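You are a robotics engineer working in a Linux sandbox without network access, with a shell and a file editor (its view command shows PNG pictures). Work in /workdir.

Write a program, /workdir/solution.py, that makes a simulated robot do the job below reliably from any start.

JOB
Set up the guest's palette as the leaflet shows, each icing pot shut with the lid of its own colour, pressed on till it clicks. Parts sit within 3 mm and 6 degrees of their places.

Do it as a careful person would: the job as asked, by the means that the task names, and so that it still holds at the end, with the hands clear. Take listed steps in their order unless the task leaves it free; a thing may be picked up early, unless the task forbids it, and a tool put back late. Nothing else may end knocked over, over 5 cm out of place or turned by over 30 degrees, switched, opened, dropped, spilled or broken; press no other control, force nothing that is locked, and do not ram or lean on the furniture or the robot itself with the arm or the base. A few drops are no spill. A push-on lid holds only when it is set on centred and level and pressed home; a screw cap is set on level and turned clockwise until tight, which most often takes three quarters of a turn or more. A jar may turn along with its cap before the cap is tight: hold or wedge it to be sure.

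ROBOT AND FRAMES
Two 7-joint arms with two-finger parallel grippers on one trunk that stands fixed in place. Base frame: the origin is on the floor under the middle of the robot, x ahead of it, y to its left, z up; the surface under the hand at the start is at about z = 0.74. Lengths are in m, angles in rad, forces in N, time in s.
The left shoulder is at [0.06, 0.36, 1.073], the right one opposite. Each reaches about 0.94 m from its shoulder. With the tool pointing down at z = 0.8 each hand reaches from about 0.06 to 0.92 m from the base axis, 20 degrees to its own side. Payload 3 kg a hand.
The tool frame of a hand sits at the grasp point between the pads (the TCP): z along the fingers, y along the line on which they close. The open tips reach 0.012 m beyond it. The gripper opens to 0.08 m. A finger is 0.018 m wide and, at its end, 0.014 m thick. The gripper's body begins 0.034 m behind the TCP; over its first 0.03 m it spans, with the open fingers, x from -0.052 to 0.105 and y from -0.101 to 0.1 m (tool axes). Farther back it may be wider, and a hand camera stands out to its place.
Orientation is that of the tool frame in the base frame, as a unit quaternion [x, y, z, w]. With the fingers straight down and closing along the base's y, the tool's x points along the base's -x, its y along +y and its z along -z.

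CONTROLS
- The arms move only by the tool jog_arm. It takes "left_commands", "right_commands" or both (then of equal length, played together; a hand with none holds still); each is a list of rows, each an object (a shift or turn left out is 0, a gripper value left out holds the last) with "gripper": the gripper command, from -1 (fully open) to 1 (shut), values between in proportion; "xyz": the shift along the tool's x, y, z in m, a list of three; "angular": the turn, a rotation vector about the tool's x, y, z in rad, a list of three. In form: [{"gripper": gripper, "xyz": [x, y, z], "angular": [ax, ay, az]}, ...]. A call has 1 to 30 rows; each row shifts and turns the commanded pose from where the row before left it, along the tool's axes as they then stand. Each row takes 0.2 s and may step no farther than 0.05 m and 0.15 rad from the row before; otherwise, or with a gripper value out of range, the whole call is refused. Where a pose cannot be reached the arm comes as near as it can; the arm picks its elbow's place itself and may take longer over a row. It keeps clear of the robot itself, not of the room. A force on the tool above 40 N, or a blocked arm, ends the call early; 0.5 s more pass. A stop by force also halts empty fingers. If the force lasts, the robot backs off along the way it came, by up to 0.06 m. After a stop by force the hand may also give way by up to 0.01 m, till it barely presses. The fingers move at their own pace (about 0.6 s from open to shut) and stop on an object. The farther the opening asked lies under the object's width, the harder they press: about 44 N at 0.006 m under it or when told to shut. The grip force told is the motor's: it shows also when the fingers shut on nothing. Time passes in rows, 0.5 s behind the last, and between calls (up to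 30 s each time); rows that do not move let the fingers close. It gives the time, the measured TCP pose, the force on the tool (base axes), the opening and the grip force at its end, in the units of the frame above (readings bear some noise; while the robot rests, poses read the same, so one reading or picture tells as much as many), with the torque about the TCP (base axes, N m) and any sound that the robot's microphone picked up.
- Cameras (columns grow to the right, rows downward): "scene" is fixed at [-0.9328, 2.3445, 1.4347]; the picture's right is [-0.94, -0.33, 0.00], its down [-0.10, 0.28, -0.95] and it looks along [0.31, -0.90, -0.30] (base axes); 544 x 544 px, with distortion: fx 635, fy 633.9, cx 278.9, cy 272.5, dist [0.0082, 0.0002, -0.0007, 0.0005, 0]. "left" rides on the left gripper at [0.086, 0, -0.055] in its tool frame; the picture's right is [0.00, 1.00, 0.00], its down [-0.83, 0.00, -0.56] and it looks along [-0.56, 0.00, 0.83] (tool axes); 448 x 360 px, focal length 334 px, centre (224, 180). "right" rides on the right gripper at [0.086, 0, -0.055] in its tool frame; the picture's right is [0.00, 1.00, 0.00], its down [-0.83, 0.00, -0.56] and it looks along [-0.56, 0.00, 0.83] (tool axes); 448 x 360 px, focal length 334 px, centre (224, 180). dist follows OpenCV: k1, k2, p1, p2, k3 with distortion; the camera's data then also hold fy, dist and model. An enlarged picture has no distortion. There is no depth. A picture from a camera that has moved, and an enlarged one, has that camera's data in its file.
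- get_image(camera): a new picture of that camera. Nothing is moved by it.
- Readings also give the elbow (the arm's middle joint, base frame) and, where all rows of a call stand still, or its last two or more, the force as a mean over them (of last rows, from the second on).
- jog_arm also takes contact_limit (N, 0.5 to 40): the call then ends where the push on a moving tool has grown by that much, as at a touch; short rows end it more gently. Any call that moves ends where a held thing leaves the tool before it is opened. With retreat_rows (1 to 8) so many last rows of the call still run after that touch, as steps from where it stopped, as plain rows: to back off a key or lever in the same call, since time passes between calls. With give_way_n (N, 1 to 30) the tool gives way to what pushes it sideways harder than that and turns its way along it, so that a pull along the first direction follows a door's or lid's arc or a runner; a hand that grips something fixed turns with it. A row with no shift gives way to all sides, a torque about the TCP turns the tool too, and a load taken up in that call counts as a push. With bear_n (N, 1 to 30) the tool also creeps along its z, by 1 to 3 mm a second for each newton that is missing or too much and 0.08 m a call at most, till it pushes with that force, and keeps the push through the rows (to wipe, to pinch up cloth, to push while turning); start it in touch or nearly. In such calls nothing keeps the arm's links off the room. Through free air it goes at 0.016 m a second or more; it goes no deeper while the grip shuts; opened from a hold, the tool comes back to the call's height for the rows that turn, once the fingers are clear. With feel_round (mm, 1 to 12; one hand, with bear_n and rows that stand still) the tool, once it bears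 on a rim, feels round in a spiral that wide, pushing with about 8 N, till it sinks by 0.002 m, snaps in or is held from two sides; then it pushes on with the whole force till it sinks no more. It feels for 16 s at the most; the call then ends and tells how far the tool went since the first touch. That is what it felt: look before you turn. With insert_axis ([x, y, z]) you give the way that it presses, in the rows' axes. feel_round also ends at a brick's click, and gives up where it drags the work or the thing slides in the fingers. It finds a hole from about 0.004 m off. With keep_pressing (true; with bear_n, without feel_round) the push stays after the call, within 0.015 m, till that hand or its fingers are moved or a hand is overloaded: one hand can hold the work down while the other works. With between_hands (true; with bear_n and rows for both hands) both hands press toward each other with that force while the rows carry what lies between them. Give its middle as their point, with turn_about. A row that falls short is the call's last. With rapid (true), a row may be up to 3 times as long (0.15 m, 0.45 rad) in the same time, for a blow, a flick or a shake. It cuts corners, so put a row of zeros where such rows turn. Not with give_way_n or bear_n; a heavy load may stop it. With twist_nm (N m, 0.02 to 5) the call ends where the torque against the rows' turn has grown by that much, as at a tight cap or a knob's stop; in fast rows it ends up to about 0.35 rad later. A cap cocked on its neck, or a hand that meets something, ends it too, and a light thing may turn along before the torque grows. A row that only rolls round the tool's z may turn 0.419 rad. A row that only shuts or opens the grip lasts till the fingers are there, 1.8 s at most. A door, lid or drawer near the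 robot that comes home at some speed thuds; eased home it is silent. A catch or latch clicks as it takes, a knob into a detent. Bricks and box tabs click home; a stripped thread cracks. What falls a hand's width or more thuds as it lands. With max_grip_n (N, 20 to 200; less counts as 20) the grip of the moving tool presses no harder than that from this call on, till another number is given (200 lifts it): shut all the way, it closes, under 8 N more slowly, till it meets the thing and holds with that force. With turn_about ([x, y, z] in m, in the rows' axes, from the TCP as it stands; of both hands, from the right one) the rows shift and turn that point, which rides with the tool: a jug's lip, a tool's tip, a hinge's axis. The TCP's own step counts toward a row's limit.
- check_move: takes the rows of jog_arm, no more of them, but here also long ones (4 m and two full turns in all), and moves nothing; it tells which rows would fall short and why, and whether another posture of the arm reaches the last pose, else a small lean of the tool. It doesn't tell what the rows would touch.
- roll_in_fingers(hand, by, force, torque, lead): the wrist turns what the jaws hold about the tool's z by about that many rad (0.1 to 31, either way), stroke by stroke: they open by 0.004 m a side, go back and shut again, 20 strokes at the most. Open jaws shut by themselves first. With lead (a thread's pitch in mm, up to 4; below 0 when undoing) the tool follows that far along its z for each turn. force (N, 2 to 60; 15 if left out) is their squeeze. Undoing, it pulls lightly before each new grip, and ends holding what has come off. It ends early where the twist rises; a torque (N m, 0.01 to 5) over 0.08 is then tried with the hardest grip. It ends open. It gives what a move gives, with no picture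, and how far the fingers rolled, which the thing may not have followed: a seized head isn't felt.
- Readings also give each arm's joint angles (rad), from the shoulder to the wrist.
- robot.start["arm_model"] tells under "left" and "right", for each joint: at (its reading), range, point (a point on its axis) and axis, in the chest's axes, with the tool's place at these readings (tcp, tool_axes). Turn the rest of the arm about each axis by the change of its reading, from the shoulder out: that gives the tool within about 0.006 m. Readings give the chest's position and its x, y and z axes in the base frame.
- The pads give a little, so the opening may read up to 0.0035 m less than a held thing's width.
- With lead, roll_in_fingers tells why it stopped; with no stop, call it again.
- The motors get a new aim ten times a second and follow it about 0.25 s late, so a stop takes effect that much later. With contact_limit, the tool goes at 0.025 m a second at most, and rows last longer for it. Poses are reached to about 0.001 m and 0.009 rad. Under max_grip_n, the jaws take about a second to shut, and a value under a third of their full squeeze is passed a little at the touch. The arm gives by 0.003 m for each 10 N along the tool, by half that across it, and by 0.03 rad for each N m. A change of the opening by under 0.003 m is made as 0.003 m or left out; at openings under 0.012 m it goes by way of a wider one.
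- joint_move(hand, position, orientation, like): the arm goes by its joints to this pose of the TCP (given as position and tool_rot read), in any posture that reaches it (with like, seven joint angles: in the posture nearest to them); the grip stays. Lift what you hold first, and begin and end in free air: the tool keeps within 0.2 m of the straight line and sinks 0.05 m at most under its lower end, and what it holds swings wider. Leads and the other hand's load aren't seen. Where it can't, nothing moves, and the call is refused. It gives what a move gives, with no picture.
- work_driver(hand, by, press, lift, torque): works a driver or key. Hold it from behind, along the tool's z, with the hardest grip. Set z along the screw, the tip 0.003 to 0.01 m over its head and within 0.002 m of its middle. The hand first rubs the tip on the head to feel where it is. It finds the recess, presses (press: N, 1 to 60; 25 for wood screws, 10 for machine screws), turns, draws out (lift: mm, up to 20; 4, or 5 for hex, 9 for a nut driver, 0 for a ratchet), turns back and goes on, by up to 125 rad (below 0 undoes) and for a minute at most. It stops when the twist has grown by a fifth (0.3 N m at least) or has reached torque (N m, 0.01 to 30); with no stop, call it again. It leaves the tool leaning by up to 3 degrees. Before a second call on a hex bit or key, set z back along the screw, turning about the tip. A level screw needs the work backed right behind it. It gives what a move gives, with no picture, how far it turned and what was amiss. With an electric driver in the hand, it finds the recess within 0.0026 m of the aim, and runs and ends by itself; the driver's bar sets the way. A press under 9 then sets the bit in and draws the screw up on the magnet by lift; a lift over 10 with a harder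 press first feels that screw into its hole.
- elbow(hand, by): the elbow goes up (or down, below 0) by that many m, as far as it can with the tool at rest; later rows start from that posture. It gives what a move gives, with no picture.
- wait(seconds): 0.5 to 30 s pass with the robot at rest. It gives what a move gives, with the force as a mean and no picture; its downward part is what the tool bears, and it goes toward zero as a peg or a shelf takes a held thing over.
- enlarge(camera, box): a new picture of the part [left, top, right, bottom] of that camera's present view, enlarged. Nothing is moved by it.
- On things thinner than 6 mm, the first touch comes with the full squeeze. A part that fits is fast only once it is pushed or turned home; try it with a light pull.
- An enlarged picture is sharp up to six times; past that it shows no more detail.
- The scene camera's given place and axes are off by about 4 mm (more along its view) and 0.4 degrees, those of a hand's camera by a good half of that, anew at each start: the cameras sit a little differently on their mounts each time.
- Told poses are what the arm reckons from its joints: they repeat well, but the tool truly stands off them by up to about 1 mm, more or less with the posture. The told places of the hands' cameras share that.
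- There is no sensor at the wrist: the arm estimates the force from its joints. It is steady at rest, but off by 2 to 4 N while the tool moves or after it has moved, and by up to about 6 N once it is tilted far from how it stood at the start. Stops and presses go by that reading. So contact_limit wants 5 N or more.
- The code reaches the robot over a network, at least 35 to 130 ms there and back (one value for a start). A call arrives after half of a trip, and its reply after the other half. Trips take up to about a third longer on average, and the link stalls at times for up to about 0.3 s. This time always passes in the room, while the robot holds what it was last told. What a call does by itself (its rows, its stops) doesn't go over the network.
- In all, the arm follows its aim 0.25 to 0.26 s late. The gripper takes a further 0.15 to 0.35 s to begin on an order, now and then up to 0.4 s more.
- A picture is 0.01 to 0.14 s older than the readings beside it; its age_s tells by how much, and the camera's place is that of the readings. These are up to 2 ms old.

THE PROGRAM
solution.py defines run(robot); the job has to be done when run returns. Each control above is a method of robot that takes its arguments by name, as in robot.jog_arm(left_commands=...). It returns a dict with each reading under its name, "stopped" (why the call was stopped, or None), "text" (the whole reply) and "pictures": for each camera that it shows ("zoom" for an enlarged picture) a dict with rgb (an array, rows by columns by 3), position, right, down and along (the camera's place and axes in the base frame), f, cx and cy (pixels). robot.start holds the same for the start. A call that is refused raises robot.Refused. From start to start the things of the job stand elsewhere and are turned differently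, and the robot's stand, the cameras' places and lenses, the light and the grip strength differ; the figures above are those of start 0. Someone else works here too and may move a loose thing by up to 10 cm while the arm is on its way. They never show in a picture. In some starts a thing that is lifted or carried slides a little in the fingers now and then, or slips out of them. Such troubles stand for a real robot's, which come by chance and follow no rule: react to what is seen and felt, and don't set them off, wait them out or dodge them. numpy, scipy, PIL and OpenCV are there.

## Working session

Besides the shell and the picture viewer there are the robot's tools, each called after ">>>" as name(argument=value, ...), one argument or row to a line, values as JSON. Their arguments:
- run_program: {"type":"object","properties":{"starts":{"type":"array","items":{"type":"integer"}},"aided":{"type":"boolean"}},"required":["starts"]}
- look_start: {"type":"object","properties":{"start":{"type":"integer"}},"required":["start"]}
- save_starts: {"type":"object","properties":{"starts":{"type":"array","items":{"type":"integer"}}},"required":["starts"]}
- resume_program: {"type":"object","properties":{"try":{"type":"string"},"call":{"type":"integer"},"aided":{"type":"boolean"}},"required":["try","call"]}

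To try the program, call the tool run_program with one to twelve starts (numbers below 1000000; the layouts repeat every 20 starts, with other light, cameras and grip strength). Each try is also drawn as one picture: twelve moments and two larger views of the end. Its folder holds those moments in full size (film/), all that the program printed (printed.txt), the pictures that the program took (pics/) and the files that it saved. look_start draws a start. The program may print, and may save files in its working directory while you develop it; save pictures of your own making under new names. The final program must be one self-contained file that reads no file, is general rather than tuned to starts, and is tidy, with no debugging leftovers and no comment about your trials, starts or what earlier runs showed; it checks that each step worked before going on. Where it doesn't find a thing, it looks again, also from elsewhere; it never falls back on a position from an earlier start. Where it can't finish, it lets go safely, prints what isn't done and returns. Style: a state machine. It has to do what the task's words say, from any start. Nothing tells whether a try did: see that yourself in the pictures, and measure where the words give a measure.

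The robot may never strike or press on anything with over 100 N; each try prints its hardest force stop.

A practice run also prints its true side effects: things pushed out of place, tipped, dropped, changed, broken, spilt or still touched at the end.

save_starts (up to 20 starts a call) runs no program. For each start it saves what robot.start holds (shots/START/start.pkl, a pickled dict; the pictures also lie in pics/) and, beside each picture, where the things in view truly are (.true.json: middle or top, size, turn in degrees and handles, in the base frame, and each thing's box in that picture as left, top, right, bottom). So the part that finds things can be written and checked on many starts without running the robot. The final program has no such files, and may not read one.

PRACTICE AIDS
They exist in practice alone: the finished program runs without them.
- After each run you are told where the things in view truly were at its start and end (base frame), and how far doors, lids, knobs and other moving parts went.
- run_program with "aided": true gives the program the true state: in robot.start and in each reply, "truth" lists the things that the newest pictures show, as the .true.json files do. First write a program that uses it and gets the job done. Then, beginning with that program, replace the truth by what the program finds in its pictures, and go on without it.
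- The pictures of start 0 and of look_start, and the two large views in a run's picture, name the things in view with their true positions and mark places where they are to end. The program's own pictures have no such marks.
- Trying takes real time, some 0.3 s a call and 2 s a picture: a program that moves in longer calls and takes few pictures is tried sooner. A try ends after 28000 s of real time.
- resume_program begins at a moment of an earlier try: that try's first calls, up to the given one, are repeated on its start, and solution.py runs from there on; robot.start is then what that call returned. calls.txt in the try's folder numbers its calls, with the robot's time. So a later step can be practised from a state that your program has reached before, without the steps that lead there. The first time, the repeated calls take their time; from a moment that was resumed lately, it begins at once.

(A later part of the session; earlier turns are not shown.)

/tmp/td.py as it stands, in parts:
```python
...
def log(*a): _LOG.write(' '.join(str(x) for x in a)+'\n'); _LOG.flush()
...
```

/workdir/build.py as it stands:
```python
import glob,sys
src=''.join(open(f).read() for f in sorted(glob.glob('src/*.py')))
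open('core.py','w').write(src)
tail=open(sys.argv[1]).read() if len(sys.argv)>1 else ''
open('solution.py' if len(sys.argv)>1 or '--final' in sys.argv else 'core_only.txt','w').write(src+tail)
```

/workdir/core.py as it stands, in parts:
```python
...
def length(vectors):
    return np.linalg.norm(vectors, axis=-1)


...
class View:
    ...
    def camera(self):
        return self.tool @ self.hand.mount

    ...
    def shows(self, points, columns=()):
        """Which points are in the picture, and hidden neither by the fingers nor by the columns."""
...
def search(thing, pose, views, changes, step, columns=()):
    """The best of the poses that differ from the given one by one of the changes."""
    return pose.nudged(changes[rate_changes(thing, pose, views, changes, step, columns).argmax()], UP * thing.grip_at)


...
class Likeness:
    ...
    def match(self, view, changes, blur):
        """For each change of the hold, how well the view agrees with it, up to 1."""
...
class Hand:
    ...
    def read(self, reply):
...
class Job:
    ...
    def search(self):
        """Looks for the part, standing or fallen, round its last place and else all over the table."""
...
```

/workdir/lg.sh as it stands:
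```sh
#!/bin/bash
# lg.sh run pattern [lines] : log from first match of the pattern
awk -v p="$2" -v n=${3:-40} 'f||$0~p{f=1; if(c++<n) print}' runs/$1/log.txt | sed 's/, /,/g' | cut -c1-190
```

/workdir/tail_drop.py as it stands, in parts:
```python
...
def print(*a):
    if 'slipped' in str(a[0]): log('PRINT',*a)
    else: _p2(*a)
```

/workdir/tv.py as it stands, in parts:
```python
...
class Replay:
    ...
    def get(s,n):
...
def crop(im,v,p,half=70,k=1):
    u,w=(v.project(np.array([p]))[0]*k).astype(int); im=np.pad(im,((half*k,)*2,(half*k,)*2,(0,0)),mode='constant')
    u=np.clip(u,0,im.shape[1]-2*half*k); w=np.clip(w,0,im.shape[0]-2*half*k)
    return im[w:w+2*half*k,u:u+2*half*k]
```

```bash
cd /workdir && cat > sm.py <<'E'
import sys,re,glob
for f in sorted(sum((glob.glob(f'runs/{a}*/log.txt') for a in sys.argv[1:]),[])):
    print('==',f[5:-8]); on=False; s=''; t0=0; nm=0
    for l in open(f).read().split('\n'):
        m=re.match(r'\[(\d+) (\d+)s',l)
        if m: n,t=m.groups(); t=int(t)
        if ('PRINT' in l and 'is in place' not in l and 'set up' not in l and not on): on=True; s=f'#{n} '; t0=t; nm=0
        if not on: continue
        if 'PRINT' in l:
            x=l[6:].replace('The ','').replace(' has slipped out of the fingers.',' SLIP').replace(' is not between the fingers as it should be.',' NOGRIP').replace(' is no longer where it was.',' GONE').replace('No hand has a clear way to take the','NOPLAN')
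            if 'is in place' in l: print(s[:520],f'=> OK {t-t0}s'); on=False
            elif x not in s[-60:]: s+=x+'; '
        elif l.startswith('  found'):
            m=re.search(r'found \[(\S+), (\S+), (\S+)\] (?:err (\[.*\]) tilt (\S+))?',l); e=m.group(4) and max(map(abs,eval(m.group(4)))); x=f"z{float(m.group(3))-740:.0f} e{e} t{m.group(5)}; "
            if 'NOPLAN' not in s[-30:]: s+=x
        elif l.startswith('  plan'):
            m=re.search(r'plan (\w)\w+ cost (\S+) tilt (\S+) .*lean (\S+) (\S+) .*aside (\S)',l); s+=f"P({m.group(1)} c{float(m.group(2)):.0f} rel{m.group(3)} {'seat' if m.group(6)=='F' else 'aside'+m.group(5)}) "
        elif '] missed' in l: s+='m '
        elif 'SLID' in l: s+='SLID '
        elif 'SHORT' in l or 'REFUSED' in l: s+=l.split()[0]+' '
    if on: print(s[:600],'=> END')
E
python sm.py 020
```

```text
== 020_start24
#285 pink lid SLIP; z3 e1.9 t8.3/6; P(l c4 rel0 aside0) P(l c0 rel0 seat)  => OK 97s
#359 yellow lid SLIP; z0 e1.7 t0.0/0; P(r c0 rel0 seat)  => OK 65s
#414 white shaker SLIP; z4 e5.3 t0.0/11; P(r c0 rel0 seat) white shaker GONE; z4 e5.5 t0.0/11; P(r c0 rel0 seat) m m m m m P(r c0 rel0 seat) P(r c0 rel0 seat)  => OK 190s
#540 black shaker SLIP; z4 e0.7 t0.0/0; P(l c0 rel0 seat)  => OK 65s
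#590 red brush SLIP; z4 e4.5 t0.3/0; P(r c4 rel-12 seat) red brush NOGRIP; P(r c6 rel36 seat) z4 e4.5 t0.3/0; P(r c4 rel-12 seat) red brush NOGRIP; P(r c4 rel0 seat) SLID  => OK 351s
== 020_start25
#78 green pot SLIP; z0 e1.4 t0.0/0; P(l c3 rel0 seat)  => OK 53s
#252 orange lid SLIP; z0 e0.9 t0.0/0; P(r c0 rel0 seat)  => OK 76s
#361 green lid SLIP; z0 e0.8 t0.0/0; P(r c0 rel0 seat)  => OK 63s
#417 pink lid SLIP; z0 e1.0 t0.0/0; P(r c1 rel0 seat)  => OK 69s
#503 white shaker SLIP; z16 e0.3 t91.7/89; P(l c16 rel100 aside90) z14 e1.0 t89.0/89; P(l c15 rel90 aside90) z13 e1.2 t88.7/89; P(l c8 rel80 aside11) P(l c0 rel0 seat) P(l c0 rel0 seat)  => OK 232s
#621 black shaker SLIP; z4 e0.8 t0.0/0; P(l c0 rel0 seat)  => OK 61s
#666 red brush SLIP; z4 e4.5 t0.7/0; P(l c1 rel0 seat) red brush NOGRIP; P(l c5 rel0 seat)  => OK 61s
#722 blue brush SLIP; z10 e0.9 t89.9/90; NOPLAN blue brush.; Too many tries at PLAN for the blue brush.; Not done: blue brush.;  => END
== 020_start26
#154 teal pot SLIP; z4 e1.5 t0.0/6; P(r c4 rel0 seat) teal pot GONE; z3 e0.7 t2.0/6; P(r c4 rel0 seat) m m  => OK 120s
#244 orange pot SLIP; z4 e0.5 t0.0/0; P(l c3 rel0 seat)  => OK 57s
#360 purple lid SLIP; z0 e0.5 t17.0/0; P(r c5 rel20 aside0) P(r c1 rel0 seat)  => OK 83s
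#511 white shaker SLIP; z4 e0.5 t0.0/0; P(l c0 rel0 seat)  => OK 61s
#557 black shaker SLIP; z4 e0.5 t0.0/0; P(l c0 rel0 seat)  => OK 60s
#607 red brush SLIP; z4 e0.5 t0.5/0; P(r c1 rel0 seat) red brush NOGRIP; P(r c0 rel0 seat) P(r c0 rel0 seat)  => OK 65s
#672 blue brush SLIP; z4 e0.5 t0.5/0; P(r c0 rel0 seat)  => OK 46s
== 020_start27
#125 teal pot SLIP; z4 e0.6 t0.0/0; P(r c3 rel0 seat)  => OK 55s
#282 green lid SLIP; z0 e0.9 t0.0/0; P(r c0 rel0 seat)  => OK 63s
#425 red brush GONE; z4 e0.5 t0.2/0; P(r c2 rel0 seat) z4 e0.6 t0.7/0; P(r c2 rel0 seat)  => OK 89s
#498 blue brush SLIP; z10 e0.7 t90.5/90; NOPLAN blue brush.; Too many tries at PLAN for the blue brush.; Not done: blue brush.;  => END
== 020_start28
#77 green pot SLIP; z4 e0.5 t0.0/0; P(r c3 rel0 seat)  => OK 67s
#125 pink pot SLIP; z0 e0.8 t0.0/0; P(r c3 rel0 seat)  => OK 55s
#171 yellow pot SLIP; z0 e0.9 t0.0/0; P(r c4 rel0 seat)  => OK 70s
#219 teal pot SLIP; z0 e0.9 t0.0/0; P(r c3 rel0 seat)  => OK 53s
#265 orange pot SLIP; z0 e0.9 t0.0/0; P(r c3 rel0 seat)  => OK 54s
#311 purple pot SLIP; z0 e1.2 t0.0/0; P(r c3 rel0 seat) z0 e0.4 t0.0/0; P(r c3 rel0 seat)  => OK 104s
#437 purple lid SLIP; z2 e2.0 t11.7/180; P(r c5 rel10 aside0) P(r c1 rel0 seat) m m m m m P(r c0 rel0 seat) m m m m m P(r c1 rel0 seat) m Too many tries at CARRY for the purple lid.; Not done: purple lid, green lid, pink lid, yellow lid, white shaker, black shaker, red brush, blue brush.;  => END
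== 020_start29
#178 teal lid SLIP; z13 e1.1 t20.4/24; P(r c8 rel20 aside0) P(r c0 rel0 seat)  => OK 85s
#288 green lid GONE; z0 e0.7 t0.0/0; P(r c0 rel0 seat) m  => OK 78s
#405 fingers didn't get round the white shaker.; z0 e0.8 t0.0/0; P(l c4 rel0 seat) white shaker SLIP; z0 e1.6 t0.0/0; P(r c0 rel0 seat)  => OK 119s
#482 black shaker SLIP; SHORT SHORT SHORT REFUSED SHORT REFUSED SHORT black shaker is nowhere to be seen.; Not done: black shaker, red brush, blue brush.;  => END
```

```bash
cd /workdir && for f in runs/0{09,10,11,12,13,14,15,18,19,20}_*/log.txt; do grep -B6 "left the tool" $f 2>/dev/null | grep -E "^\[|left the tool" | tail -n 100 | awk -v f=${f:5:12} '/^\[/{s=$4" "$5" "$6} /left the tool/{print f, s, $2, $4,$5,$6,$7,$8,$9}' | cut -c1-120; done; grep -h -A1 "left the tool" runs/019_start8/log.txt | head -3; ./lg.sh 020_start29 "slipped out.*XX|FORCED DROP black" 30 | cut -c1-230
```

```text
010_start4/l carry yellow lid 272 {} stopped in row 8 (right
012_start10/ grasp white shaker 281 {} stopped in row 2 (left
012_start11/ grasp pink pot 77 {} stopped in row 2 (right
012_start13/ carry green pot 63 {} stopped in row 1 (right
012_start13/ carry yellow pot 119 {} stopped in row 8 (right
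012_start4/l carry green pot 62 {} stopped in row 5 (right
012_start8/l carry white shaker 341 {} stopped in row 5 (left
012_start8/l grasp white shaker 356 {} stopped in row 2 (left
018_start13/ carry orange lid 200 {} stopped in row 3 (right
018_start7/l grasp black shaker 364 {} stopped in row 2 (right
019_start23/ carry black shaker 349 {} stopped in row 6 (left
019_start8/l carry yellow pot 111 {} stopped in row 18 (right
020_start28/ carry pink pot 125 {} stopped in row 1 (right
020_start28/ carry purple pot 311 {} stopped in row 1 (right
020_start28/ grasp purple pot 339 {} stopped in row 2 (right
  STOP 111 jog_arm {} stopped in row 18 (right hand): the held thing left the tool; the commanded pose is now the measured one [[-0.1, 0.1, -1.0]]
[111 176s 304r] carry yellow pot right
FORCED DROP black shaker 0 [330.2,-106.5,880.5]
[482 673s 973r] carry black shaker right
[482 673s 973r] lost black shaker right
PRINT The black shaker has slipped out of the fingers.
[483 675s 974r] search black shaker right
  pal#487 True seatmove [0.5,0.6] sup 0.60/295 err [-0.7,-0.2,0.0] tilt 0.0/0 
  pal#528 True seatmove [-0.1,-0.6] sup 0.53/313 err [-0.7,-0.8,0.0] tilt 0.0/0 
  SHORT 540 left hand out of reach,approached as far as the arm can: row 10 (row 10: the arm would meet the other arm; short by 0.011 m and 0.0 rad)
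  SHORT 541 left hand out of reach,approached as far as the arm can: row 5 (row 5: the arm would meet the other arm; short by 0.004 m and 0.0 rad)
  SHORT 545 left hand out of reach,approached as far as the arm can: row 6 (row 6: the arm would meet the other arm; short by 0.003 m and 0.087 rad)
  REFUSED 547 joint_move it found no way there; nothing moved
  SHORT 548 left hand out of reach,approached as far as the arm can: row 1 (row 1: the arm would meet the other arm; short by 0.003 m and 0.07 rad)
  pal#558 True seatmove [0.9,0.9] sup 0.57/147 err [0.1,0.0,0.0] tilt 0.0/0 
  pal#576 True seatmove [-0.7,0.6] sup 0.47/153 err [-0.6,0.6,0.0] tilt 0.0/0 
  pal#600 True seatmove [-0.5,-1.4] sup 0.63/238 err [-1.0,-0.8,0.0] tilt 0.0/0 
  REFUSED 619 joint_move it found no way there; nothing moved
  SHORT 620 left hand out of reach,approached as far as the arm can: row 13 (row 13: the arm would meet the other arm; short by 0.01 m and 0.017 rad)
  pal#621 True seatmove [0.7,1.4] sup 0.59/293 err [-0.5,0.5,0.0] tilt 0.0/0 
  pal#636 True seatmove [0.6,-1.5] sup 0.90/21 err [0.1,-1.0,0.0] tilt 0.0/0 
  pal#648 False seatmove [0.0,0.0] sup 0.23/137 err [0.1,-1.0,0.0] tilt 0.0/0 
  pal#661 False seatmove [0.0,0.0] sup 0.00/0 err [0.1,-1.0,0.0] tilt 0.0/0 
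  pal#673 False seatmove [0.0,0.0] sup 0.00/0 err [0.1,-1.0,0.0] tilt 0.0/0 
PRINT The black shaker is nowhere to be seen.
[693 1185s 1601r] give_up black shaker right
[693 1185s 1601r] withdraw black shaker right
PRINT Not done: black shaker,red brush,blue brush.
end 695 1195.2 1607.818109035492
```

```bash
cd /workdir && cat > t1.py <<'E'
from tv import *
ims=[]
def close(run,lo,hi,c,k=3):
    R=Replay(run); out=[]
    for n in R.V:
        if lo<n<hi:
            v=R.get(n)[0]
            if length(v.camera.p-c)<.3 and v.shows(np.array([c]))[0] and len(out)<k: out.append(cv2.resize(crop(v.rgb,v,c,100 if 'rt28' not in run else 50),(330,330))); print(run,n)
    return out
R=Replay('020_start28'); p=[R.get(n)[2].pose for n in R.V if 455<n<470 ][-1]
T=[t for n in R.V if 437<n<470 for t in R.V[n]['truth'] if t['name']=='pot lid' and t['tilt']>150]; print(T[0])
a=close('020_start25',722,790,np.array([.547,.059,.75]),2)+close('020_start27',498,560,np.array([.595,-.211,.75]),2)
b=close('020_start28',437,480,np.array(T[0]['centre']),4)
b+=[0*b[0]]*(4-len(b))
cv2.imwrite('v/a.png',np.vstack([np.hstack(a),np.hstack(b)])[...,::-1])
E
python t1.py
```

```text
{'name': 'pot lid', 'centre': [0.46, -0.21, 0.745], 'size': [0.046, 0.046, 0.011], 'yaw': -139.0, 'tilt': 180, 'foot_top_z': [0.74, 0.751]}
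020_start25 734
020_start25 736
020_start27 513
020_start27 515
020_start28 452
020_start28 454
020_start28 456
020_start28 459
```

View /workdir/v/a.png

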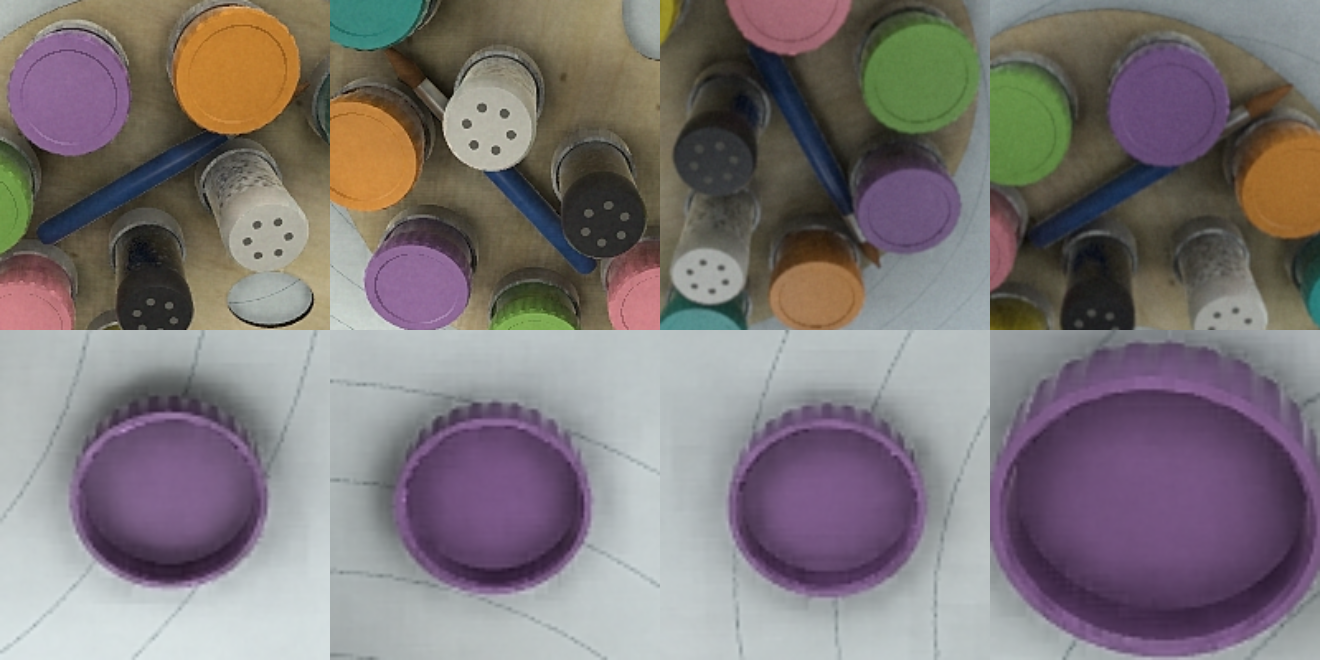

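```bash
cd /workdir && wc -l src/*.py && cat mk.sh && cat src/a_head.py src/b_vision.py
```

```text
  125 src/a_head.py
  520 src/b_vision.py
  201 src/c_find.py
   39 src/d_stereo.py
  120 src/e_scene.py
  352 src/f_hand.py
  543 src/g_job.py
 1900 total
#!/bin/bash
cd /workdir
if [ "$1" = drop ]; then cat tail.py tail_drop.py > /tmp/td.py; python build.py /tmp/td.py; elif [ "$1" = final ]; then python build.py; cp core.py solution.py; else python build.py tail.py; fi; python -c "import solution"; python -m pyflakes core.py 2>/dev/null
"""Sets up the guest's palette: icing pots, their lids, the shakers and the brushes.

The hand cameras find every thing by fitting its known shape to the edges in the
pictures. A state machine then takes the parts one by one in the leaflet's order.
Lengths are in m, angles in rad and forces in N, unless a name says otherwise.
"""
import collections
import enum
import itertools

import cv2
import numpy as np
from scipy import ndimage
from scipy.interpolate import CubicSpline
from scipy.spatial import cKDTree
from scipy.spatial.transform import Rotation

MM = 0.001
TABLE = 0.74
BOARD = 3.5 * MM                    # thickness of the palette
UP = np.array([0.0, 0.0, 1.0])

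# The leaflet: its steps in their order, and the wells in the palette's frame (mm).
STEPS = (
    [("pot", colour) for colour in ("green", "pink", "yellow", "teal", "orange", "purple")]
    + [("lid", colour) for colour in ("teal", "orange", "purple", "green", "pink", "yellow")]
    + [("shaker", "white"), ("shaker", "black"), ("brush", "red"), ("brush", "blue")]
)
WELLS = {   # colour: x, y, outer radius, height of the rim over the table
    "yellow": (26.6, 80.7, 23.3, 14.7), "pink": (86.0, 58.5, 23.3, 14.7), "green": (120.8, 8.5, 23.3, 14.7),
    "purple": (98.1, -48.0, 23.3, 14.7), "orange": (43.1, -77.5, 23.3, 14.7), "teal": (-20.4, -82.4, 23.3, 14.7),
    "black": (39.9, 17.8, 18.5, 17.4), "white": (14.0, -29.2, 18.5, 17.4),
    "red": (-116.8, -32.7, 11.8, 33.8), "blue": (-77.7, -62.6, 10.2, 33.8),
}
OUTLINE = (
    (151.6, 10.0), (145.3, 39.7), (124.1, 71.6), (82.4, 98.5), (30.0, 111.3), (-20.0, 112.9), (-62.3, 103.5),
    (-93.6, 86.3), (-106.8, 57.4), (-98.7, 31.8), (-89.5, 16.4), (-85.2, 3.8), (-89.4, -6.9), (-102.5, -9.2),
    (-120.1, -6.0), (-138.6, -5.6), (-148.4, -11.3), (-150.8, -22.5), (-144.0, -47.6), (-120.0, -77.0),
    (-75.7, -102.7), (-20.1, -113.0), (37.9, -107.5), (95.1, -84.8), (129.1, -55.3), (146.2, -22.3),
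)
THUMB_HOLE = (
    (-12.0, 31.0), (-17.9, 18.4), (-35.0, 11.5), (-51.7, 16.3), (-57.5, 28.0), (-50.5, 40.9), (-34.0, 46.8),
    (-18.6, 42.7),
)

# Hue (degrees) and chroma in CIE Lab, white-balanced and scaled to one lightness.
TINTS = {
    "pink": (10, 38), "orange": (65, 60), "yellow": (95, 61), "green": (126, 49), "teal": (193, 33),
    "purple": (320, 44), "red": (28, 72), "blue": (281, 46), "wood": (79, 19.5), "bristle": (60, 50),
}
ICINGS = ("green", "pink", "yellow", "teal", "orange", "purple")


# ---------------------------------------------------------------- geometry

def turn(vector):
    return Rotation.from_rotvec(vector).as_matrix()


def turn_z(angle):
    return turn([0.0, 0.0, angle])


def turn_vector(matrix):
    return Rotation.from_matrix(matrix).as_rotvec()


def length(vectors):
    return np.linalg.norm(vectors, axis=-1)


def unit(vectors):
    return vectors / (length(vectors)[..., None] + 1e-12)


def wrap(angle):
    return (angle + np.pi) % (2 * np.pi) - np.pi


def grid(*axes):
    """All combinations of the values given for each axis, one to a row."""
    return np.stack(np.meshgrid(*axes, indexing="ij"), -1).reshape(-1, len(axes))


def changed(points, changes, pivot):
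    """The points after each of the changes: a turn about the pivot by change[3:], and a shift by change[:3]."""
    return (points - pivot) @ turn(-changes[:, 3:]) + pivot + changes[:, None, :3]


class Pose:
    """A rigid placement: position p and axes R."""

    def __init__(self, p=(0.0, 0.0, 0.0), R=np.eye(3)):
        self.p, self.R = np.array(p, float), np.array(R, float)

    def __matmul__(self, other):
        return Pose(self.p + self.R @ other.p, self.R @ other.R)

    def inverse(self):
        return Pose(-self.R.T @ self.p, self.R.T)

    def apply(self, points):
        return np.asarray(points) @ self.R.T + self.p

    def shifted(self, shift):
        return Pose(self.p + shift, self.R)

    def nudged(self, change, pivot=(0.0, 0.0, 0.0)):
        """Turned about the pivot by change[3:] and shifted by change[:3], all in its own frame."""
        R = turn(change[3:])
        return self @ Pose(change[:3] + pivot - R @ pivot, R)

    def swung(self, angle, about):
        """Turned about the vertical through a point."""
        return Pose(about, turn_z(angle)) @ self.shifted(-about)

    @property
    def yaw(self):
        return np.arctan2(-self.R[0, 1], self.R[1, 1])

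    @property
    def lean(self):
        return np.arccos(np.clip(self.R[2, 2], -1.0, 1.0))


# ---------------------------------------------------------------- shapes
# A shape lists the edges that show from an eye, in its own frame, as tuples of:
# points, their tangents, directions that lead out of the material, the material.

NEAR, FAR = 1, -1


def rim(eye, centre, radius, height, half, material, outward=(1, 0), count=40):
    """The near or far half of a circle round z; outward leads out of the material, by radius and by height."""
    angle = np.linspace(0, 2 * np.pi, count, endpoint=False)
    radial = np.c_[np.cos(angle), np.sin(angle), np.zeros(count)]
    points = np.r_[centre, height] + radius * radial
    keep = half * np.sum(radial * (eye - points), 1) >= 0
    return points[keep], np.cross(UP, radial[keep]), outward[0] * radial[keep] + outward[1] * UP, material


def flanks(eye, centre, low, high, material, sign=1):
    """Both silhouette lines of a cone between low and high, each a (radius, height)."""
    toward = eye[:2] - centre
    share = np.linspace(0.1, 0.9, max(2, int((high[1] - low[1]) / (3 * MM))))[:, None]
    radius, height = ((1 - share) * low + share * np.array(high)).T
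    slope = (high[0] - low[0]) / (high[1] - low[1])
    cosine = (low[0] + slope * (eye[2] - low[1])) / (length(toward) + 1e-9)
    if abs(cosine) > 0.9:
        return np.zeros((0, 3)), np.zeros((0, 3)), np.zeros((0, 3)), material
    angle = np.arctan2(toward[1], toward[0]) + np.repeat([1, -1], len(share)) * np.arccos(cosine)
    radial = np.c_[np.cos(angle), np.sin(angle), np.zeros(len(angle))]
    points = np.r_[centre, 0.0] + np.tile(radius, 2)[:, None] * radial + np.tile(height, 2)[:, None] * UP
    return points, UP + slope * radial, sign * radial, material


def closed_curve(knots_mm, spacing):
    """Points and tangents of the smooth level curve through the knots."""
    knots = np.array(knots_mm + knots_mm[:1]) * MM
    run = np.r_[0, np.cumsum(length(np.diff(knots, axis=0)))]
    spline = CubicSpline(run, np.c_[knots, np.full(len(knots), BOARD)], bc_type="periodic")
    at = np.arange(0, run[-1], spacing)
    return spline(at), unit(spline(at, 1))


class Thing:
    """Something on the table. Its origin is under its middle; if held, its pose is in the tool frame."""

    kind = colour = None
    radius = girth = height = 0.0       # girth is the radius of its main body
    heart = 0.0                         # the height of the middle of what shows its colour
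    sunk = 0.0                          # how much of it is hidden where it stands at first
    width = grip_at = squeeze = 0.0     # how it is gripped: the opening, the height on it and the force
    other_grips = ()    # in mm: where it may be gripped if it has fallen (height, width)
    steady = 0.0        # it rights itself if it is let go leaning so far
    ends_at = ()        # in mm: its bottom (radius, height, -1) and its top (radius, height, 1)
    sides_at = ()       # in mm: its flanks ((radius, height), (radius, height))

    def __init__(self, colour=None, pose=None):
        self.colour, self.pose = colour, pose
        self.holder, self.taken, self.seated = None, False, False

    def __str__(self):
        return f"{self.colour} {self.kind}"

    def ring(self, eye, radius_mm, height_mm, half, outward):
        return rim(eye, np.zeros(2), radius_mm * MM, height_mm * MM, half, self.colour, outward,
                   40 if radius_mm > 10 else 20)

    def edges(self, eye, standing):
        return ([self.ring(eye, r, z, -end * np.sign(eye[2] - z * MM), (1, end)) for r, z, end in self.ends_at]
                + [flanks(eye, np.zeros(2), *np.array(side) * MM, self.colour) for side in self.sides_at])

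    def facing(self, pose, view, height):
        """The pixel of the point of its side, at that height, that faces the camera."""
        eye = pose.inverse().apply(view.camera.p)
        return view.project(pose.apply([self.girth * unit(eye * [1, 1, 0]) + UP * height]))

    def is_reversed(self, pose, views):
        """Whether its top is where the pose has its bottom, as far as its edges can't tell."""
        return False

    def reversed(self, pose):
        return pose.nudged(np.array([0, 0, 0, 0, np.pi, 0]), UP * self.heart)

    def points(self):
        """Points all over it, in its own frame."""
        angles = np.linspace(0, 2 * np.pi, 12, endpoint=False)
        ring = self.girth * np.c_[np.cos(angles), np.sin(angles), np.zeros(12)]
        return np.vstack([ring + UP * z for z in np.linspace(0, self.height, 5)] + [np.zeros((1, 3))])

    def columns(self):
        """Upright cylinders (x, y, radius, bottom, top) that stand in for the thing."""
        pose = self.holder.pose @ self.pose if self.holder else self.pose
        if pose.lean < 0.2:
            x, y, _ = pose.apply(UP * self.height / 2)
            return [(x, y, self.radius, pose.p[2], pose.p[2] + self.height)]
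        middles = pose.apply(np.linspace(0.15, 0.85, 8)[:, None] * UP * self.height)
        return [(x, y, self.radius, z - self.radius, z + self.radius) for x, y, z in middles]


class Pot(Thing):
    kind, radius, girth, height, heart = "pot", 20 * MM, 20 * MM, 34 * MM, 16 * MM
    width, grip_at, squeeze = 39.3 * MM, 29 * MM, 25
    other_grips, steady = ((22, 39.3), (29, 39.3), (14, 39.3), (7, 39.3)), 0.5
    ends_at = ((19.5, 0.5, -1),)
    sides_at = (((19.8, 2), (19.8, 20)),)

    def edges(self, eye, standing):
        """Seen from steeply above, the glossy wall mirrors the table, and only the icing shows its colour."""
        icing = [self.ring(eye, 18.6, 34, NEAR, (1, 0)), self.ring(eye, 18.5, 30.5, FAR, (1, 0))]
        wall = [self.ring(eye, 20, 27, NEAR, (0, 1)), *super().edges(eye, standing)]
        aside = length(eye[:2])
        return icing * int(eye[2] - self.height > 0.3 * aside) + wall * int(aside > 0.55 * eye[2])


class Lid(Thing):
    kind, radius, girth, height, heart = "lid", 23 * MM, 23 * MM, 11 * MM, 5.5 * MM
    width, grip_at, squeeze = 45.6 * MM, 6.3 * MM, 40
    other_grips, steady = ((5.5, 45.6),), 0.5
    ends_at = ((23, 0, -1), (22.5, 11, 1))
    sides_at = (((23, 0), (23, 10)),)

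    def is_reversed(self, pose, views):
        return pose.lean > np.pi / 2


class Shaker(Thing):
    kind, radius, girth, height, heart = "shaker", 15.5 * MM, 15.2 * MM, 60 * MM, 30 * MM
    width, grip_at, squeeze = 30.4 * MM, 52 * MM, 25
    other_grips, steady = ((50, 30.4), (36, 29.6), (22, 29.6), (9, 29.6)), 0.2
    ends_at = ((15, 0, -1), (15.4, 60, 1))
    sides_at = (((15, 2), (15, 46)), ((15.5, 48), (15.5, 59)))

    def edges(self, eye, standing):
        """Having no hue of its own, it is known by any kind of edge."""
        top = [self.ring(eye, 15.4, 60, NEAR, (1, 0))] * int(eye[2] > self.height + 0.3 * length(eye[:2]))
        return [(*edge[:3], None) for edge in super().edges(eye, standing) + top]

    def is_reversed(self, pose, views):
        """Sprinkles show through its body, but not through its cap."""
        if abs(pose.R[2, 2]) > 0.85:
            return pose.lean > np.pi / 2
        foot, cap = (np.median([sample(view.speckle(), self.facing(pose, view, height + shift))
                                for view in views for shift in (-MM, 0, MM)]) for height in (7 * MM, 53 * MM))
        return cap > foot


class Brush(Thing):
    kind, sunk = "brush", 29 * MM
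    collar = ()         # in mm: where the ferrule hides the handle (radius, height)

    def edges(self, eye, standing):
        """Standing, it shows no colour from above."""
        edges = super().edges(eye, standing) + [self.ring(eye, *self.sides_at[-1][1], NEAR, (0, 1))]
        if not standing:
            return edges
        edges.append(self.ring(eye, self.girth / MM, self.sunk / MM, NEAR, (1, 0)))
        lowest = self.sunk if length(eye[:2]) > 0.3 * (eye[2] - self.sunk) else self.height
        return [(*[column[edge[0][:, 2] >= lowest] for column in edge[:3]], edge[3]) for edge in edges]

    def is_reversed(self, pose, views):
        tufts = [each.apply([UP * (self.height - 11 * MM)]) for each in (pose, self.reversed(pose))]
        here, there = (np.median([sample(view.unlike("bristle"), view.project(tuft)) for view in views])
                       for tuft in tufts)
        return there < here

    def hold_in(self, view):
        """How it sits in the fingers, from where the smooth handle ends in the view, below and above."""
        toward = unit((self.pose.inverse() @ view.hand.mount).p * [1, 1, 0])
        ends = np.array([self.ends_at[0][:2], self.collar]) @ [toward, UP] * MM
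        changes = grid([0], [0], np.arange(-100, 41) * 0.25 * MM, [0], np.arange(-75, 76) * 0.004, [0])
        pose, pivot = view.tool @ self.pose, UP * self.grip_at
        start = view.project(pose.apply(self.girth * toward + UP * self.heart))
        pixels = view.project(pose.apply(changed(ends, changes, pivot)))
        cost = (changes != 0) @ [0, 0, 30, 0, 55, 0] + (changes[:, 2] / (8 * MM)) ** 2 + (changes[:, 4] / 0.08) ** 2
        for index, end in enumerate(view.project(pose.apply(ends))):
            found = view.first_edge(start, unit(end - start), self.colour)
            if found is not None:
                cost += length(pixels[:, index] - found) ** 2
        return self.pose.nudged(changes[cost.argmin()], pivot) if cost.min() < 130 else self.pose


class FlatBrush(Brush):
    """Its blade lies along its x."""

    radius, girth, height, heart = 10 * MM, 7.3 * MM, 125 * MM, 42 * MM
    width, grip_at, squeeze = 8.2 * MM, 98 * MM, 30
    other_grips = ((66, 13.8), (56, 13.8), (46, 13.8), (32, 13.6), (20, 13.2), (8, 12.6))
    collar, ends_at = (4.6, 80), ((5.5, 0.3, -1),)
    sides_at = (((7.0, 4), (7.0, 66)), ((7.0, 66), (4.6, 84)))


class RoundBrush(Brush):
    radius, girth, height, heart = 6 * MM, 5.9 * MM, 138 * MM, 49 * MM
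    width, grip_at, squeeze = 7.7 * MM, 109 * MM, 30
    other_grips = ((109, 7.7), (74, 11), (60, 11), (46, 11), (32, 11), (20, 11), (8, 11))
    collar, ends_at = (4.1, 98), ((4.4, 0.3, -1),)
    sides_at = (((5.6, 4), (5.6, 72)), ((5.6, 72), (4.1, 98)))


class Palette(Thing):
< truncated lines 335-391 >
...grey = (pixels.min(1) > 0.8 * pixels.max(1)) & (value > 0.6 * np.percentile(value, 90))
    return np.median(pixels[grey], 0) if grey.sum() > 100 else np.full(3, np.percentile(value, 80))


class View:
    """A picture of a hand camera, with the state of the hand that took it."""

    def __init__(self, picture, hand, white=None):
        self.hand, self.opening = hand, hand.opening
        self.tool = camera_pose(picture) @ hand.told_mount.inverse()
        self.f, self.middle = picture["f"], np.array([picture["cx"], picture["cy"]]) - 0.5
        self.rgb = np.asarray(picture["rgb"])
        self.size = np.array(self.rgb.shape[1::-1])
        self.white = white_of(self.rgb) if white is None else white
        balanced = np.clip(self.rgb / self.white * 0.75, 0, 1).astype(np.float32)
        lab = cv2.cvtColor(cv2.GaussianBlur(balanced, (0, 0), 0.6), cv2.COLOR_RGB2Lab)
        self.light = lab[..., 0]
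        self.tint = (lab[..., 1] + 1j * lab[..., 2]) * 86 / (np.maximum(self.light, 15) + 16)
        self.maps = {}

    @property
    def camera(self):
        return self.tool @ self.hand.mount

    def unlike(self, material):
        """How unlike the material each pixel looks: about 0 on it and 1 on something else."""
        if material not in self.maps:
            if material is None:
                self.maps[material] = 2 * np.log(self.light + 3) + 1j * np.abs(self.tint) / 20
            else:
                hue, chroma = TINTS[material]
                ratio = self.tint * np.exp(-1j * np.radians(hue)) / chroma
                excess = ratio.real - 1
                self.maps[material] = np.hypot(np.where(excess > 0, 0.5, 1) * excess, 1.6 * ratio.imag)
        return self.maps[material]

    def speckle(self):
        """How much the lightness varies round each pixel, in the direction in which it varies least."""
        light = np.log(self.light + 10)
        fine = light - cv2.GaussianBlur(light, (0, 0), 1.5)
        down, right = np.gradient(fine)
        a, b, c = (cv2.GaussianBlur(product, (0, 0), 1.5) for product in (down * down, down * right, right * right))
        return np.sqrt(np.maximum((a + c) / 2 - np.hypot((a - c) / 2, b), 0))

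    def patches(self, colour):
        """Which pixels look like a part of that colour; the white shaker is known by its sprinkles."""
        if colour == "black":
            return (self.light < 32) & (np.abs(self.tint) < 15)
        if colour == "white":
            speckle = self.speckle()
            return (self.light > 40) & (np.abs(self.tint) < 12) & (speckle > 3.3 * np.median(speckle))
        return self.unlike(colour) < 0.45

    def first_edge(self, start, way, colour):
        """The pixel at which a patch of that colour ends, on the way from a pixel in it; None if it doesn't show."""
        line = start + np.arange(0, 200, 0.5)[:, None] * way
        line = line[np.all((line > 2) & (line < self.size - 3), 1)]
        strip = line[:, None] + np.arange(-2, 3)[:, None] * [way[1], -way[0]]
        unlike, anything = (sample(self.unlike(material), strip).mean(1) for material in (colour, None))
        if len(line) < 20 or unlike[0] > 0.6:
            return None
        change = np.hypot(*(np.abs(ndimage.gaussian_filter1d(profile, 2.0, order=1)) for profile in (unlike, anything)))
        peaks = np.flatnonzero((change > 0.11) & (change == ndimage.maximum_filter1d(change, 9)))
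        return line[peaks[0]] if len(peaks) else None

    def grain(self, blur):
        """How the lightness and the tint change down the picture, evened out, and how strongly in all."""
        channels = np.dstack([np.log(self.light + 5), self.tint.real / 100, self.tint.imag / 100])
        slopes = np.gradient(cv2.GaussianBlur(channels, (0, 0), sigmaX=1.3, sigmaY=0.6), axis=0)
        slopes /= np.hypot(length(slopes), 0.03)[..., None]
        return cv2.GaussianBlur(np.dstack([slopes, 1.5 * length(slopes) ** 2]).astype(np.float32), (0, 0), blur)

    def pixels(self, in_camera):
        return self.middle + self.f * in_camera[..., :2] / np.maximum(in_camera[..., 2:], 0.01)

    def project(self, points):
        return self.pixels(self.camera.inverse().apply(points))

    def on_level(self, pixels, z):
        """Where the rays through the pixels meet the level z."""
        camera, flat = self.camera, (np.asarray(pixels, float) - self.middle) / self.f
        rays = np.concatenate([flat, np.ones_like(flat[..., :1])], -1) @ camera.R.T
        return camera.p + rays * (z - camera.p[2]) / np.minimum(rays[..., 2:], -0.05)

    def from_above(self, image, corner, cell, shape, z):
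        """The image laid on the level z, as a map whose rows go along x, and where it is seen."""
        points = grid(*[corner[i] + cell * np.arange(shape[i]) for i in (0, 1)], [z])
        pixels = self.project(points).astype(np.float32).reshape(*shape, 2)
        laid = cv2.remap(image.astype(np.float32), pixels[..., 0], pixels[..., 1], cv2.INTER_LINEAR)
        return laid, self.shows(points).reshape(shape)

    def shows(self, points, columns=()):
        """Which points are in the picture, and hidden neither by the fingers nor by the columns."""
        pixels = self.project(points)
        seen = np.all((pixels > 2) & (pixels < self.size - 3), 1)
        eye, local = self.hand.mount.p, self.tool.inverse().apply(points)
        for x in (11 * MM, -11 * MM):
            share = (x - eye[0]) / np.minimum(local[:, 0] - eye[0], -1e-6)
            _, y, z = (eye + share[:, None] * (local - eye)).T
            beside = np.abs(y) - self.opening / 2
            seen &= ~((share < 1) & (z < 14 * MM) & (beside > -1.5 * MM) & (beside < 22 * MM - 0.4 * z))
        rays = self.camera.p - points
        for x, y, radius, bottom, top in columns:
            ends = np.clip((np.array([bottom, top]) - points[:, 2:]) / np.maximum(rays[:, 2:], 1e-6), 0, 1)
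            offset = np.array([x, y]) - points[:, :2]
            nearest = np.sum(offset * rays[:, :2], 1) / (np.sum(rays[:, :2] ** 2, 1) + 1e-12)
            nearest = np.clip(nearest, ends[:, 0], ends[:, 1])
            seen &= (ends[:, 0] == ends[:, 1]) | (length(offset - nearest[:, None] * rays[:, :2]) > radius)
        return seen


# ---------------------------------------------------------------- fitting shapes to pictures

class Outline:
    """The edges of a thing that one view should show."""

    def __init__(self, thing, pose, view, columns):
        self.view = view
        self.tool = Pose() if thing.holder else view.tool       # in the frame of the thing's pose
        self.in_camera = in_camera = (self.tool @ view.hand.mount).inverse() @ pose
        edges = thing.edges(in_camera.inverse().p, pose.lean < 0.3)
        self.material = edges[0][3]
        points, tangents, outward = (np.vstack([edge[i] for edge in edges]) for i in range(3))
        placed = view.camera @ in_camera
        seen = view.shows(placed.apply(points + outward * MM), columns) & view.shows(placed.apply(points), columns)
        self.points, tangents, outward = points[seen], tangents[seen], outward[seen]
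        self.at = view.pixels(in_camera.apply(self.points))
        along = view.pixels(in_camera.apply(self.points + tangents * MM)) - self.at
        out = view.pixels(in_camera.apply(self.points + outward * MM)) - self.at
        self.normals = unit(np.c_[along[:, 1], -along[:, 0]])
        self.normals *= np.sign(np.sum(self.normals * out, 1))[:, None]
        self.scale = view.f / max(np.median(in_camera.apply(self.points)[:, 2]), 0.05) if seen.any() else 0.0

    def contrast(self, pixels, step):
        """How clearly the material ends at each of the pixels, from 0 to 1."""
        image = self.view.unlike(self.material)
        inner, outer = (sample(image, pixels + side * step * self.normals) for side in (-1, 1))
        if self.material is None:
            return np.clip(np.abs(outer - inner) / 0.5, 0, 1)
        return np.clip((outer - inner) / 0.5, 0, 1) * np.clip(2 - inner / 0.4, 0, 1)

    def find(self, window):
        """The nearest good edge along each normal: its pixel, and whether there is one."""
        reach = window * self.scale + 1.5
        steps = np.arange(-reach - 3, reach + 3.01, 0.5)
        profile = sample(self.view.unlike(self.material), self.at[:, None] + self.normals[:, None] * steps[:, None])
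        rise = ndimage.gaussian_filter1d(profile, 2.0, axis=1, order=1)
        if self.material is None:
            rise, inside = np.abs(rise), 1
        else:
            inside = np.clip(2.2 - np.roll(profile, 5, 1) / 0.4, 0, 1)
        merit = np.minimum(rise, 0.1 + 0.2 * rise) * inside
        peak = (rise >= np.roll(rise, 1, 1)) & (rise > np.roll(rise, -1, 1)) & (np.abs(steps) <= reach)
        merit = merit * peak * np.exp(-0.5 * (steps / reach) ** 2)
        row, best = np.arange(len(rise)), np.clip(merit.argmax(1), 1, len(steps) - 2)
        before, top, after = (rise[row, best + i] for i in (-1, 0, 1))
        offset = steps[best] + 0.25 * (before - after) / np.minimum(before - 2 * top + after, -1e-9)
        found = merit[row, best] > 0.02
        return self.at + self.normals * np.where(found, offset, 0)[:, None], found


def outlines(thing, pose, views, columns):
    return [line for line in (Outline(thing, pose, view, columns) for view in views) if len(line.points) >= 8]


def rate_changes(thing, pose, views, changes, step, columns):
    """For each change of the pose, how much the views speak for it. The changes lie a step apart."""
    pivot, scores = UP * thing.grip_at, -1e-3 * length(changes)
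    for line in outlines(thing, pose, views, columns):
        pixels = line.view.pixels(line.in_camera.apply(changed(line.points, changes, pivot)))
        scores += np.sum(line.contrast(pixels, max(1.5, 0.7 * step * line.scale)) - 0.4, 1)
    return scores


def search(thing, pose, views, changes, step, columns=()):
    """The best of the poses that differ from the given one by one of the changes."""
    return pose.nudged(changes[rate_changes(thing, pose, views, changes, step, columns).argmax()], UP * thing.grip_at)


def fit(thing, pose, views, spread, windows, columns=(), mount_spread=None):
    """Refines a pose, which may change by about the spread, with edges looked for in shrinking windows.

    With a mount_spread, the mount of the camera that took the views is refined along with it.
    """
    start, pivot = pose, UP * thing.grip_at
    hand = views[0].hand
    mount, calibrating = hand.mount, mount_spread is not None
    spread = np.r_[spread, mount_spread] if calibrating else np.array(spread)
    change, free = np.zeros(len(spread)), np.flatnonzero(spread)

    def misses(change, measured):
        moved, errors = start.nudged(change[:6], pivot), []
        for line, pixels, found in measured:
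            on_tool = mount.nudged(change[6:]) if calibrating else line.view.hand.mount
            at = line.view.pixels(((line.tool @ on_tool).inverse() @ moved).apply(line.points))
            errors.append(np.sum((at - pixels) * line.normals, 1)[found] / (0.5 + 0.15 * MM * line.scale))
        return np.concatenate(errors)

    for window in windows:
        measured = [(line, *line.find(window)) for line in outlines(thing, pose, views, columns)]
        if sum(found.sum() for _, _, found in measured) < 6:
            break
        for _ in range(3):
            errors = misses(change, measured)
            slopes = np.array([misses(change + 1e-5 * np.eye(len(change))[i], measured) - errors for i in free]).T
            slopes *= 1e5
            weights = 1 / (1 + (errors / max(0.7 * window / MM, 0.7)) ** 2) ** 2
            change[free] -= np.linalg.solve(slopes.T @ (slopes * weights[:, None]) + np.diag(spread[free] ** -2.0),
                                            slopes.T @ (weights * errors) + change[free] / spread[free] ** 2)
        pose = start.nudged(change[:6], pivot)
        if calibrating:
            hand.mount = mount.nudged(change[6:])
    return pose


def support(thing, pose, views, columns=(), slack=0.8 * MM):
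    """The share of a thing's edges that the views show where the pose puts them, and how many were tried."""
    hits = [np.zeros(0, bool)]
    for line in outlines(thing, pose, views, columns):
        pixels, found = line.find(slack)
        hits.append(found & (length(pixels - line.at) < slack * line.scale + 0.7))
    hits = np.concatenate(hits)
    return hits.sum() / max(len(hits), 1), len(hits)


class Likeness:
    """How a part looked in the fingers when it was gripped, to tell later how it has slid."""

    def __init__(self, part, view, columns):
        self.view, self.hold, self.pivot = view, part.pose, UP * part.grip_at
        camera, margin = part.pose.inverse() @ view.hand.mount, 0.7 * MM
        pixels = grid(np.arange(0, view.size[0], round(part.girth / (2.5 * MM))), np.arange(view.size[1]))
        rays = np.c_[(pixels - view.middle) / view.f, np.ones(len(pixels))] @ camera.R.T
        flat = np.sum(rays[:, :2] ** 2, 1)
        nearest = -rays[:, :2] @ camera.p[:2] / flat
        room = ((part.girth + margin) ** 2 - length(camera.p[:2] + nearest[:, None] * rays[:, :2]) ** 2) / flat
        ends = (np.array([part.sunk - margin, part.height + margin]) - camera.p[2]) / (rays[:, 2:] + 1e-9)
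        enter = np.maximum(nearest - np.sqrt(np.abs(room)), ends.min(1))
        points = camera.p + enter[:, None] * rays
        seen = (room > 0) & (enter < np.minimum(nearest + np.sqrt(np.abs(room)), ends.max(1)))
        seen &= (np.abs(points[:, 1]) < 0.85 * part.girth) & view.shows((view.tool @ part.pose).apply(points), columns)
        self.points, self.pixels = points[seen], pixels[seen]

    def match(self, view, changes, blur):
        """For each change of the hold, how well the view agrees with it, up to 1."""
        def described(view, pixels):
            grain = cv2.remap(view.grain(blur), pixels.astype(np.float32), None, cv2.INTER_LINEAR)
            return unit((grain - grain.mean(1, keepdims=True)).reshape(len(pixels), -1))

        pixels = view.pixels((view.hand.mount.inverse() @ self.hold).apply(changed(self.points, changes, self.pivot)))
        return described(view, pixels) @ described(self.view, self.pixels[None])[0]

    def hold_in(self, view):
        """The part's hold in the view."""
        if len(self.points) < 100:
            return self.hold
        changes = grid([0], [0], np.arange(-24, 9) * MM, [0], np.arange(-16, 17) * 0.025, [0])
        best = changes[np.argmax(self.match(view, changes, 2.0))]
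        for step, blur in ((MM, 1.5), (0.5 * MM, 1.0), (0.2 * MM, 0.6)):
            steps = np.arange(-3, 4) * step
            changes = best + grid(steps, [0], steps, [0], steps * 15, [0])
            scores = self.match(view, changes, blur) - 0.015 * np.abs(changes[:, 0]) / MM
            best = changes[scores.argmax()]
        kept = self.match(view, np.zeros((1, 6)), 0.6)[0]
        return self.hold.nudged(best, self.pivot) if scores.max() > kept + 0.08 else self.hold
```

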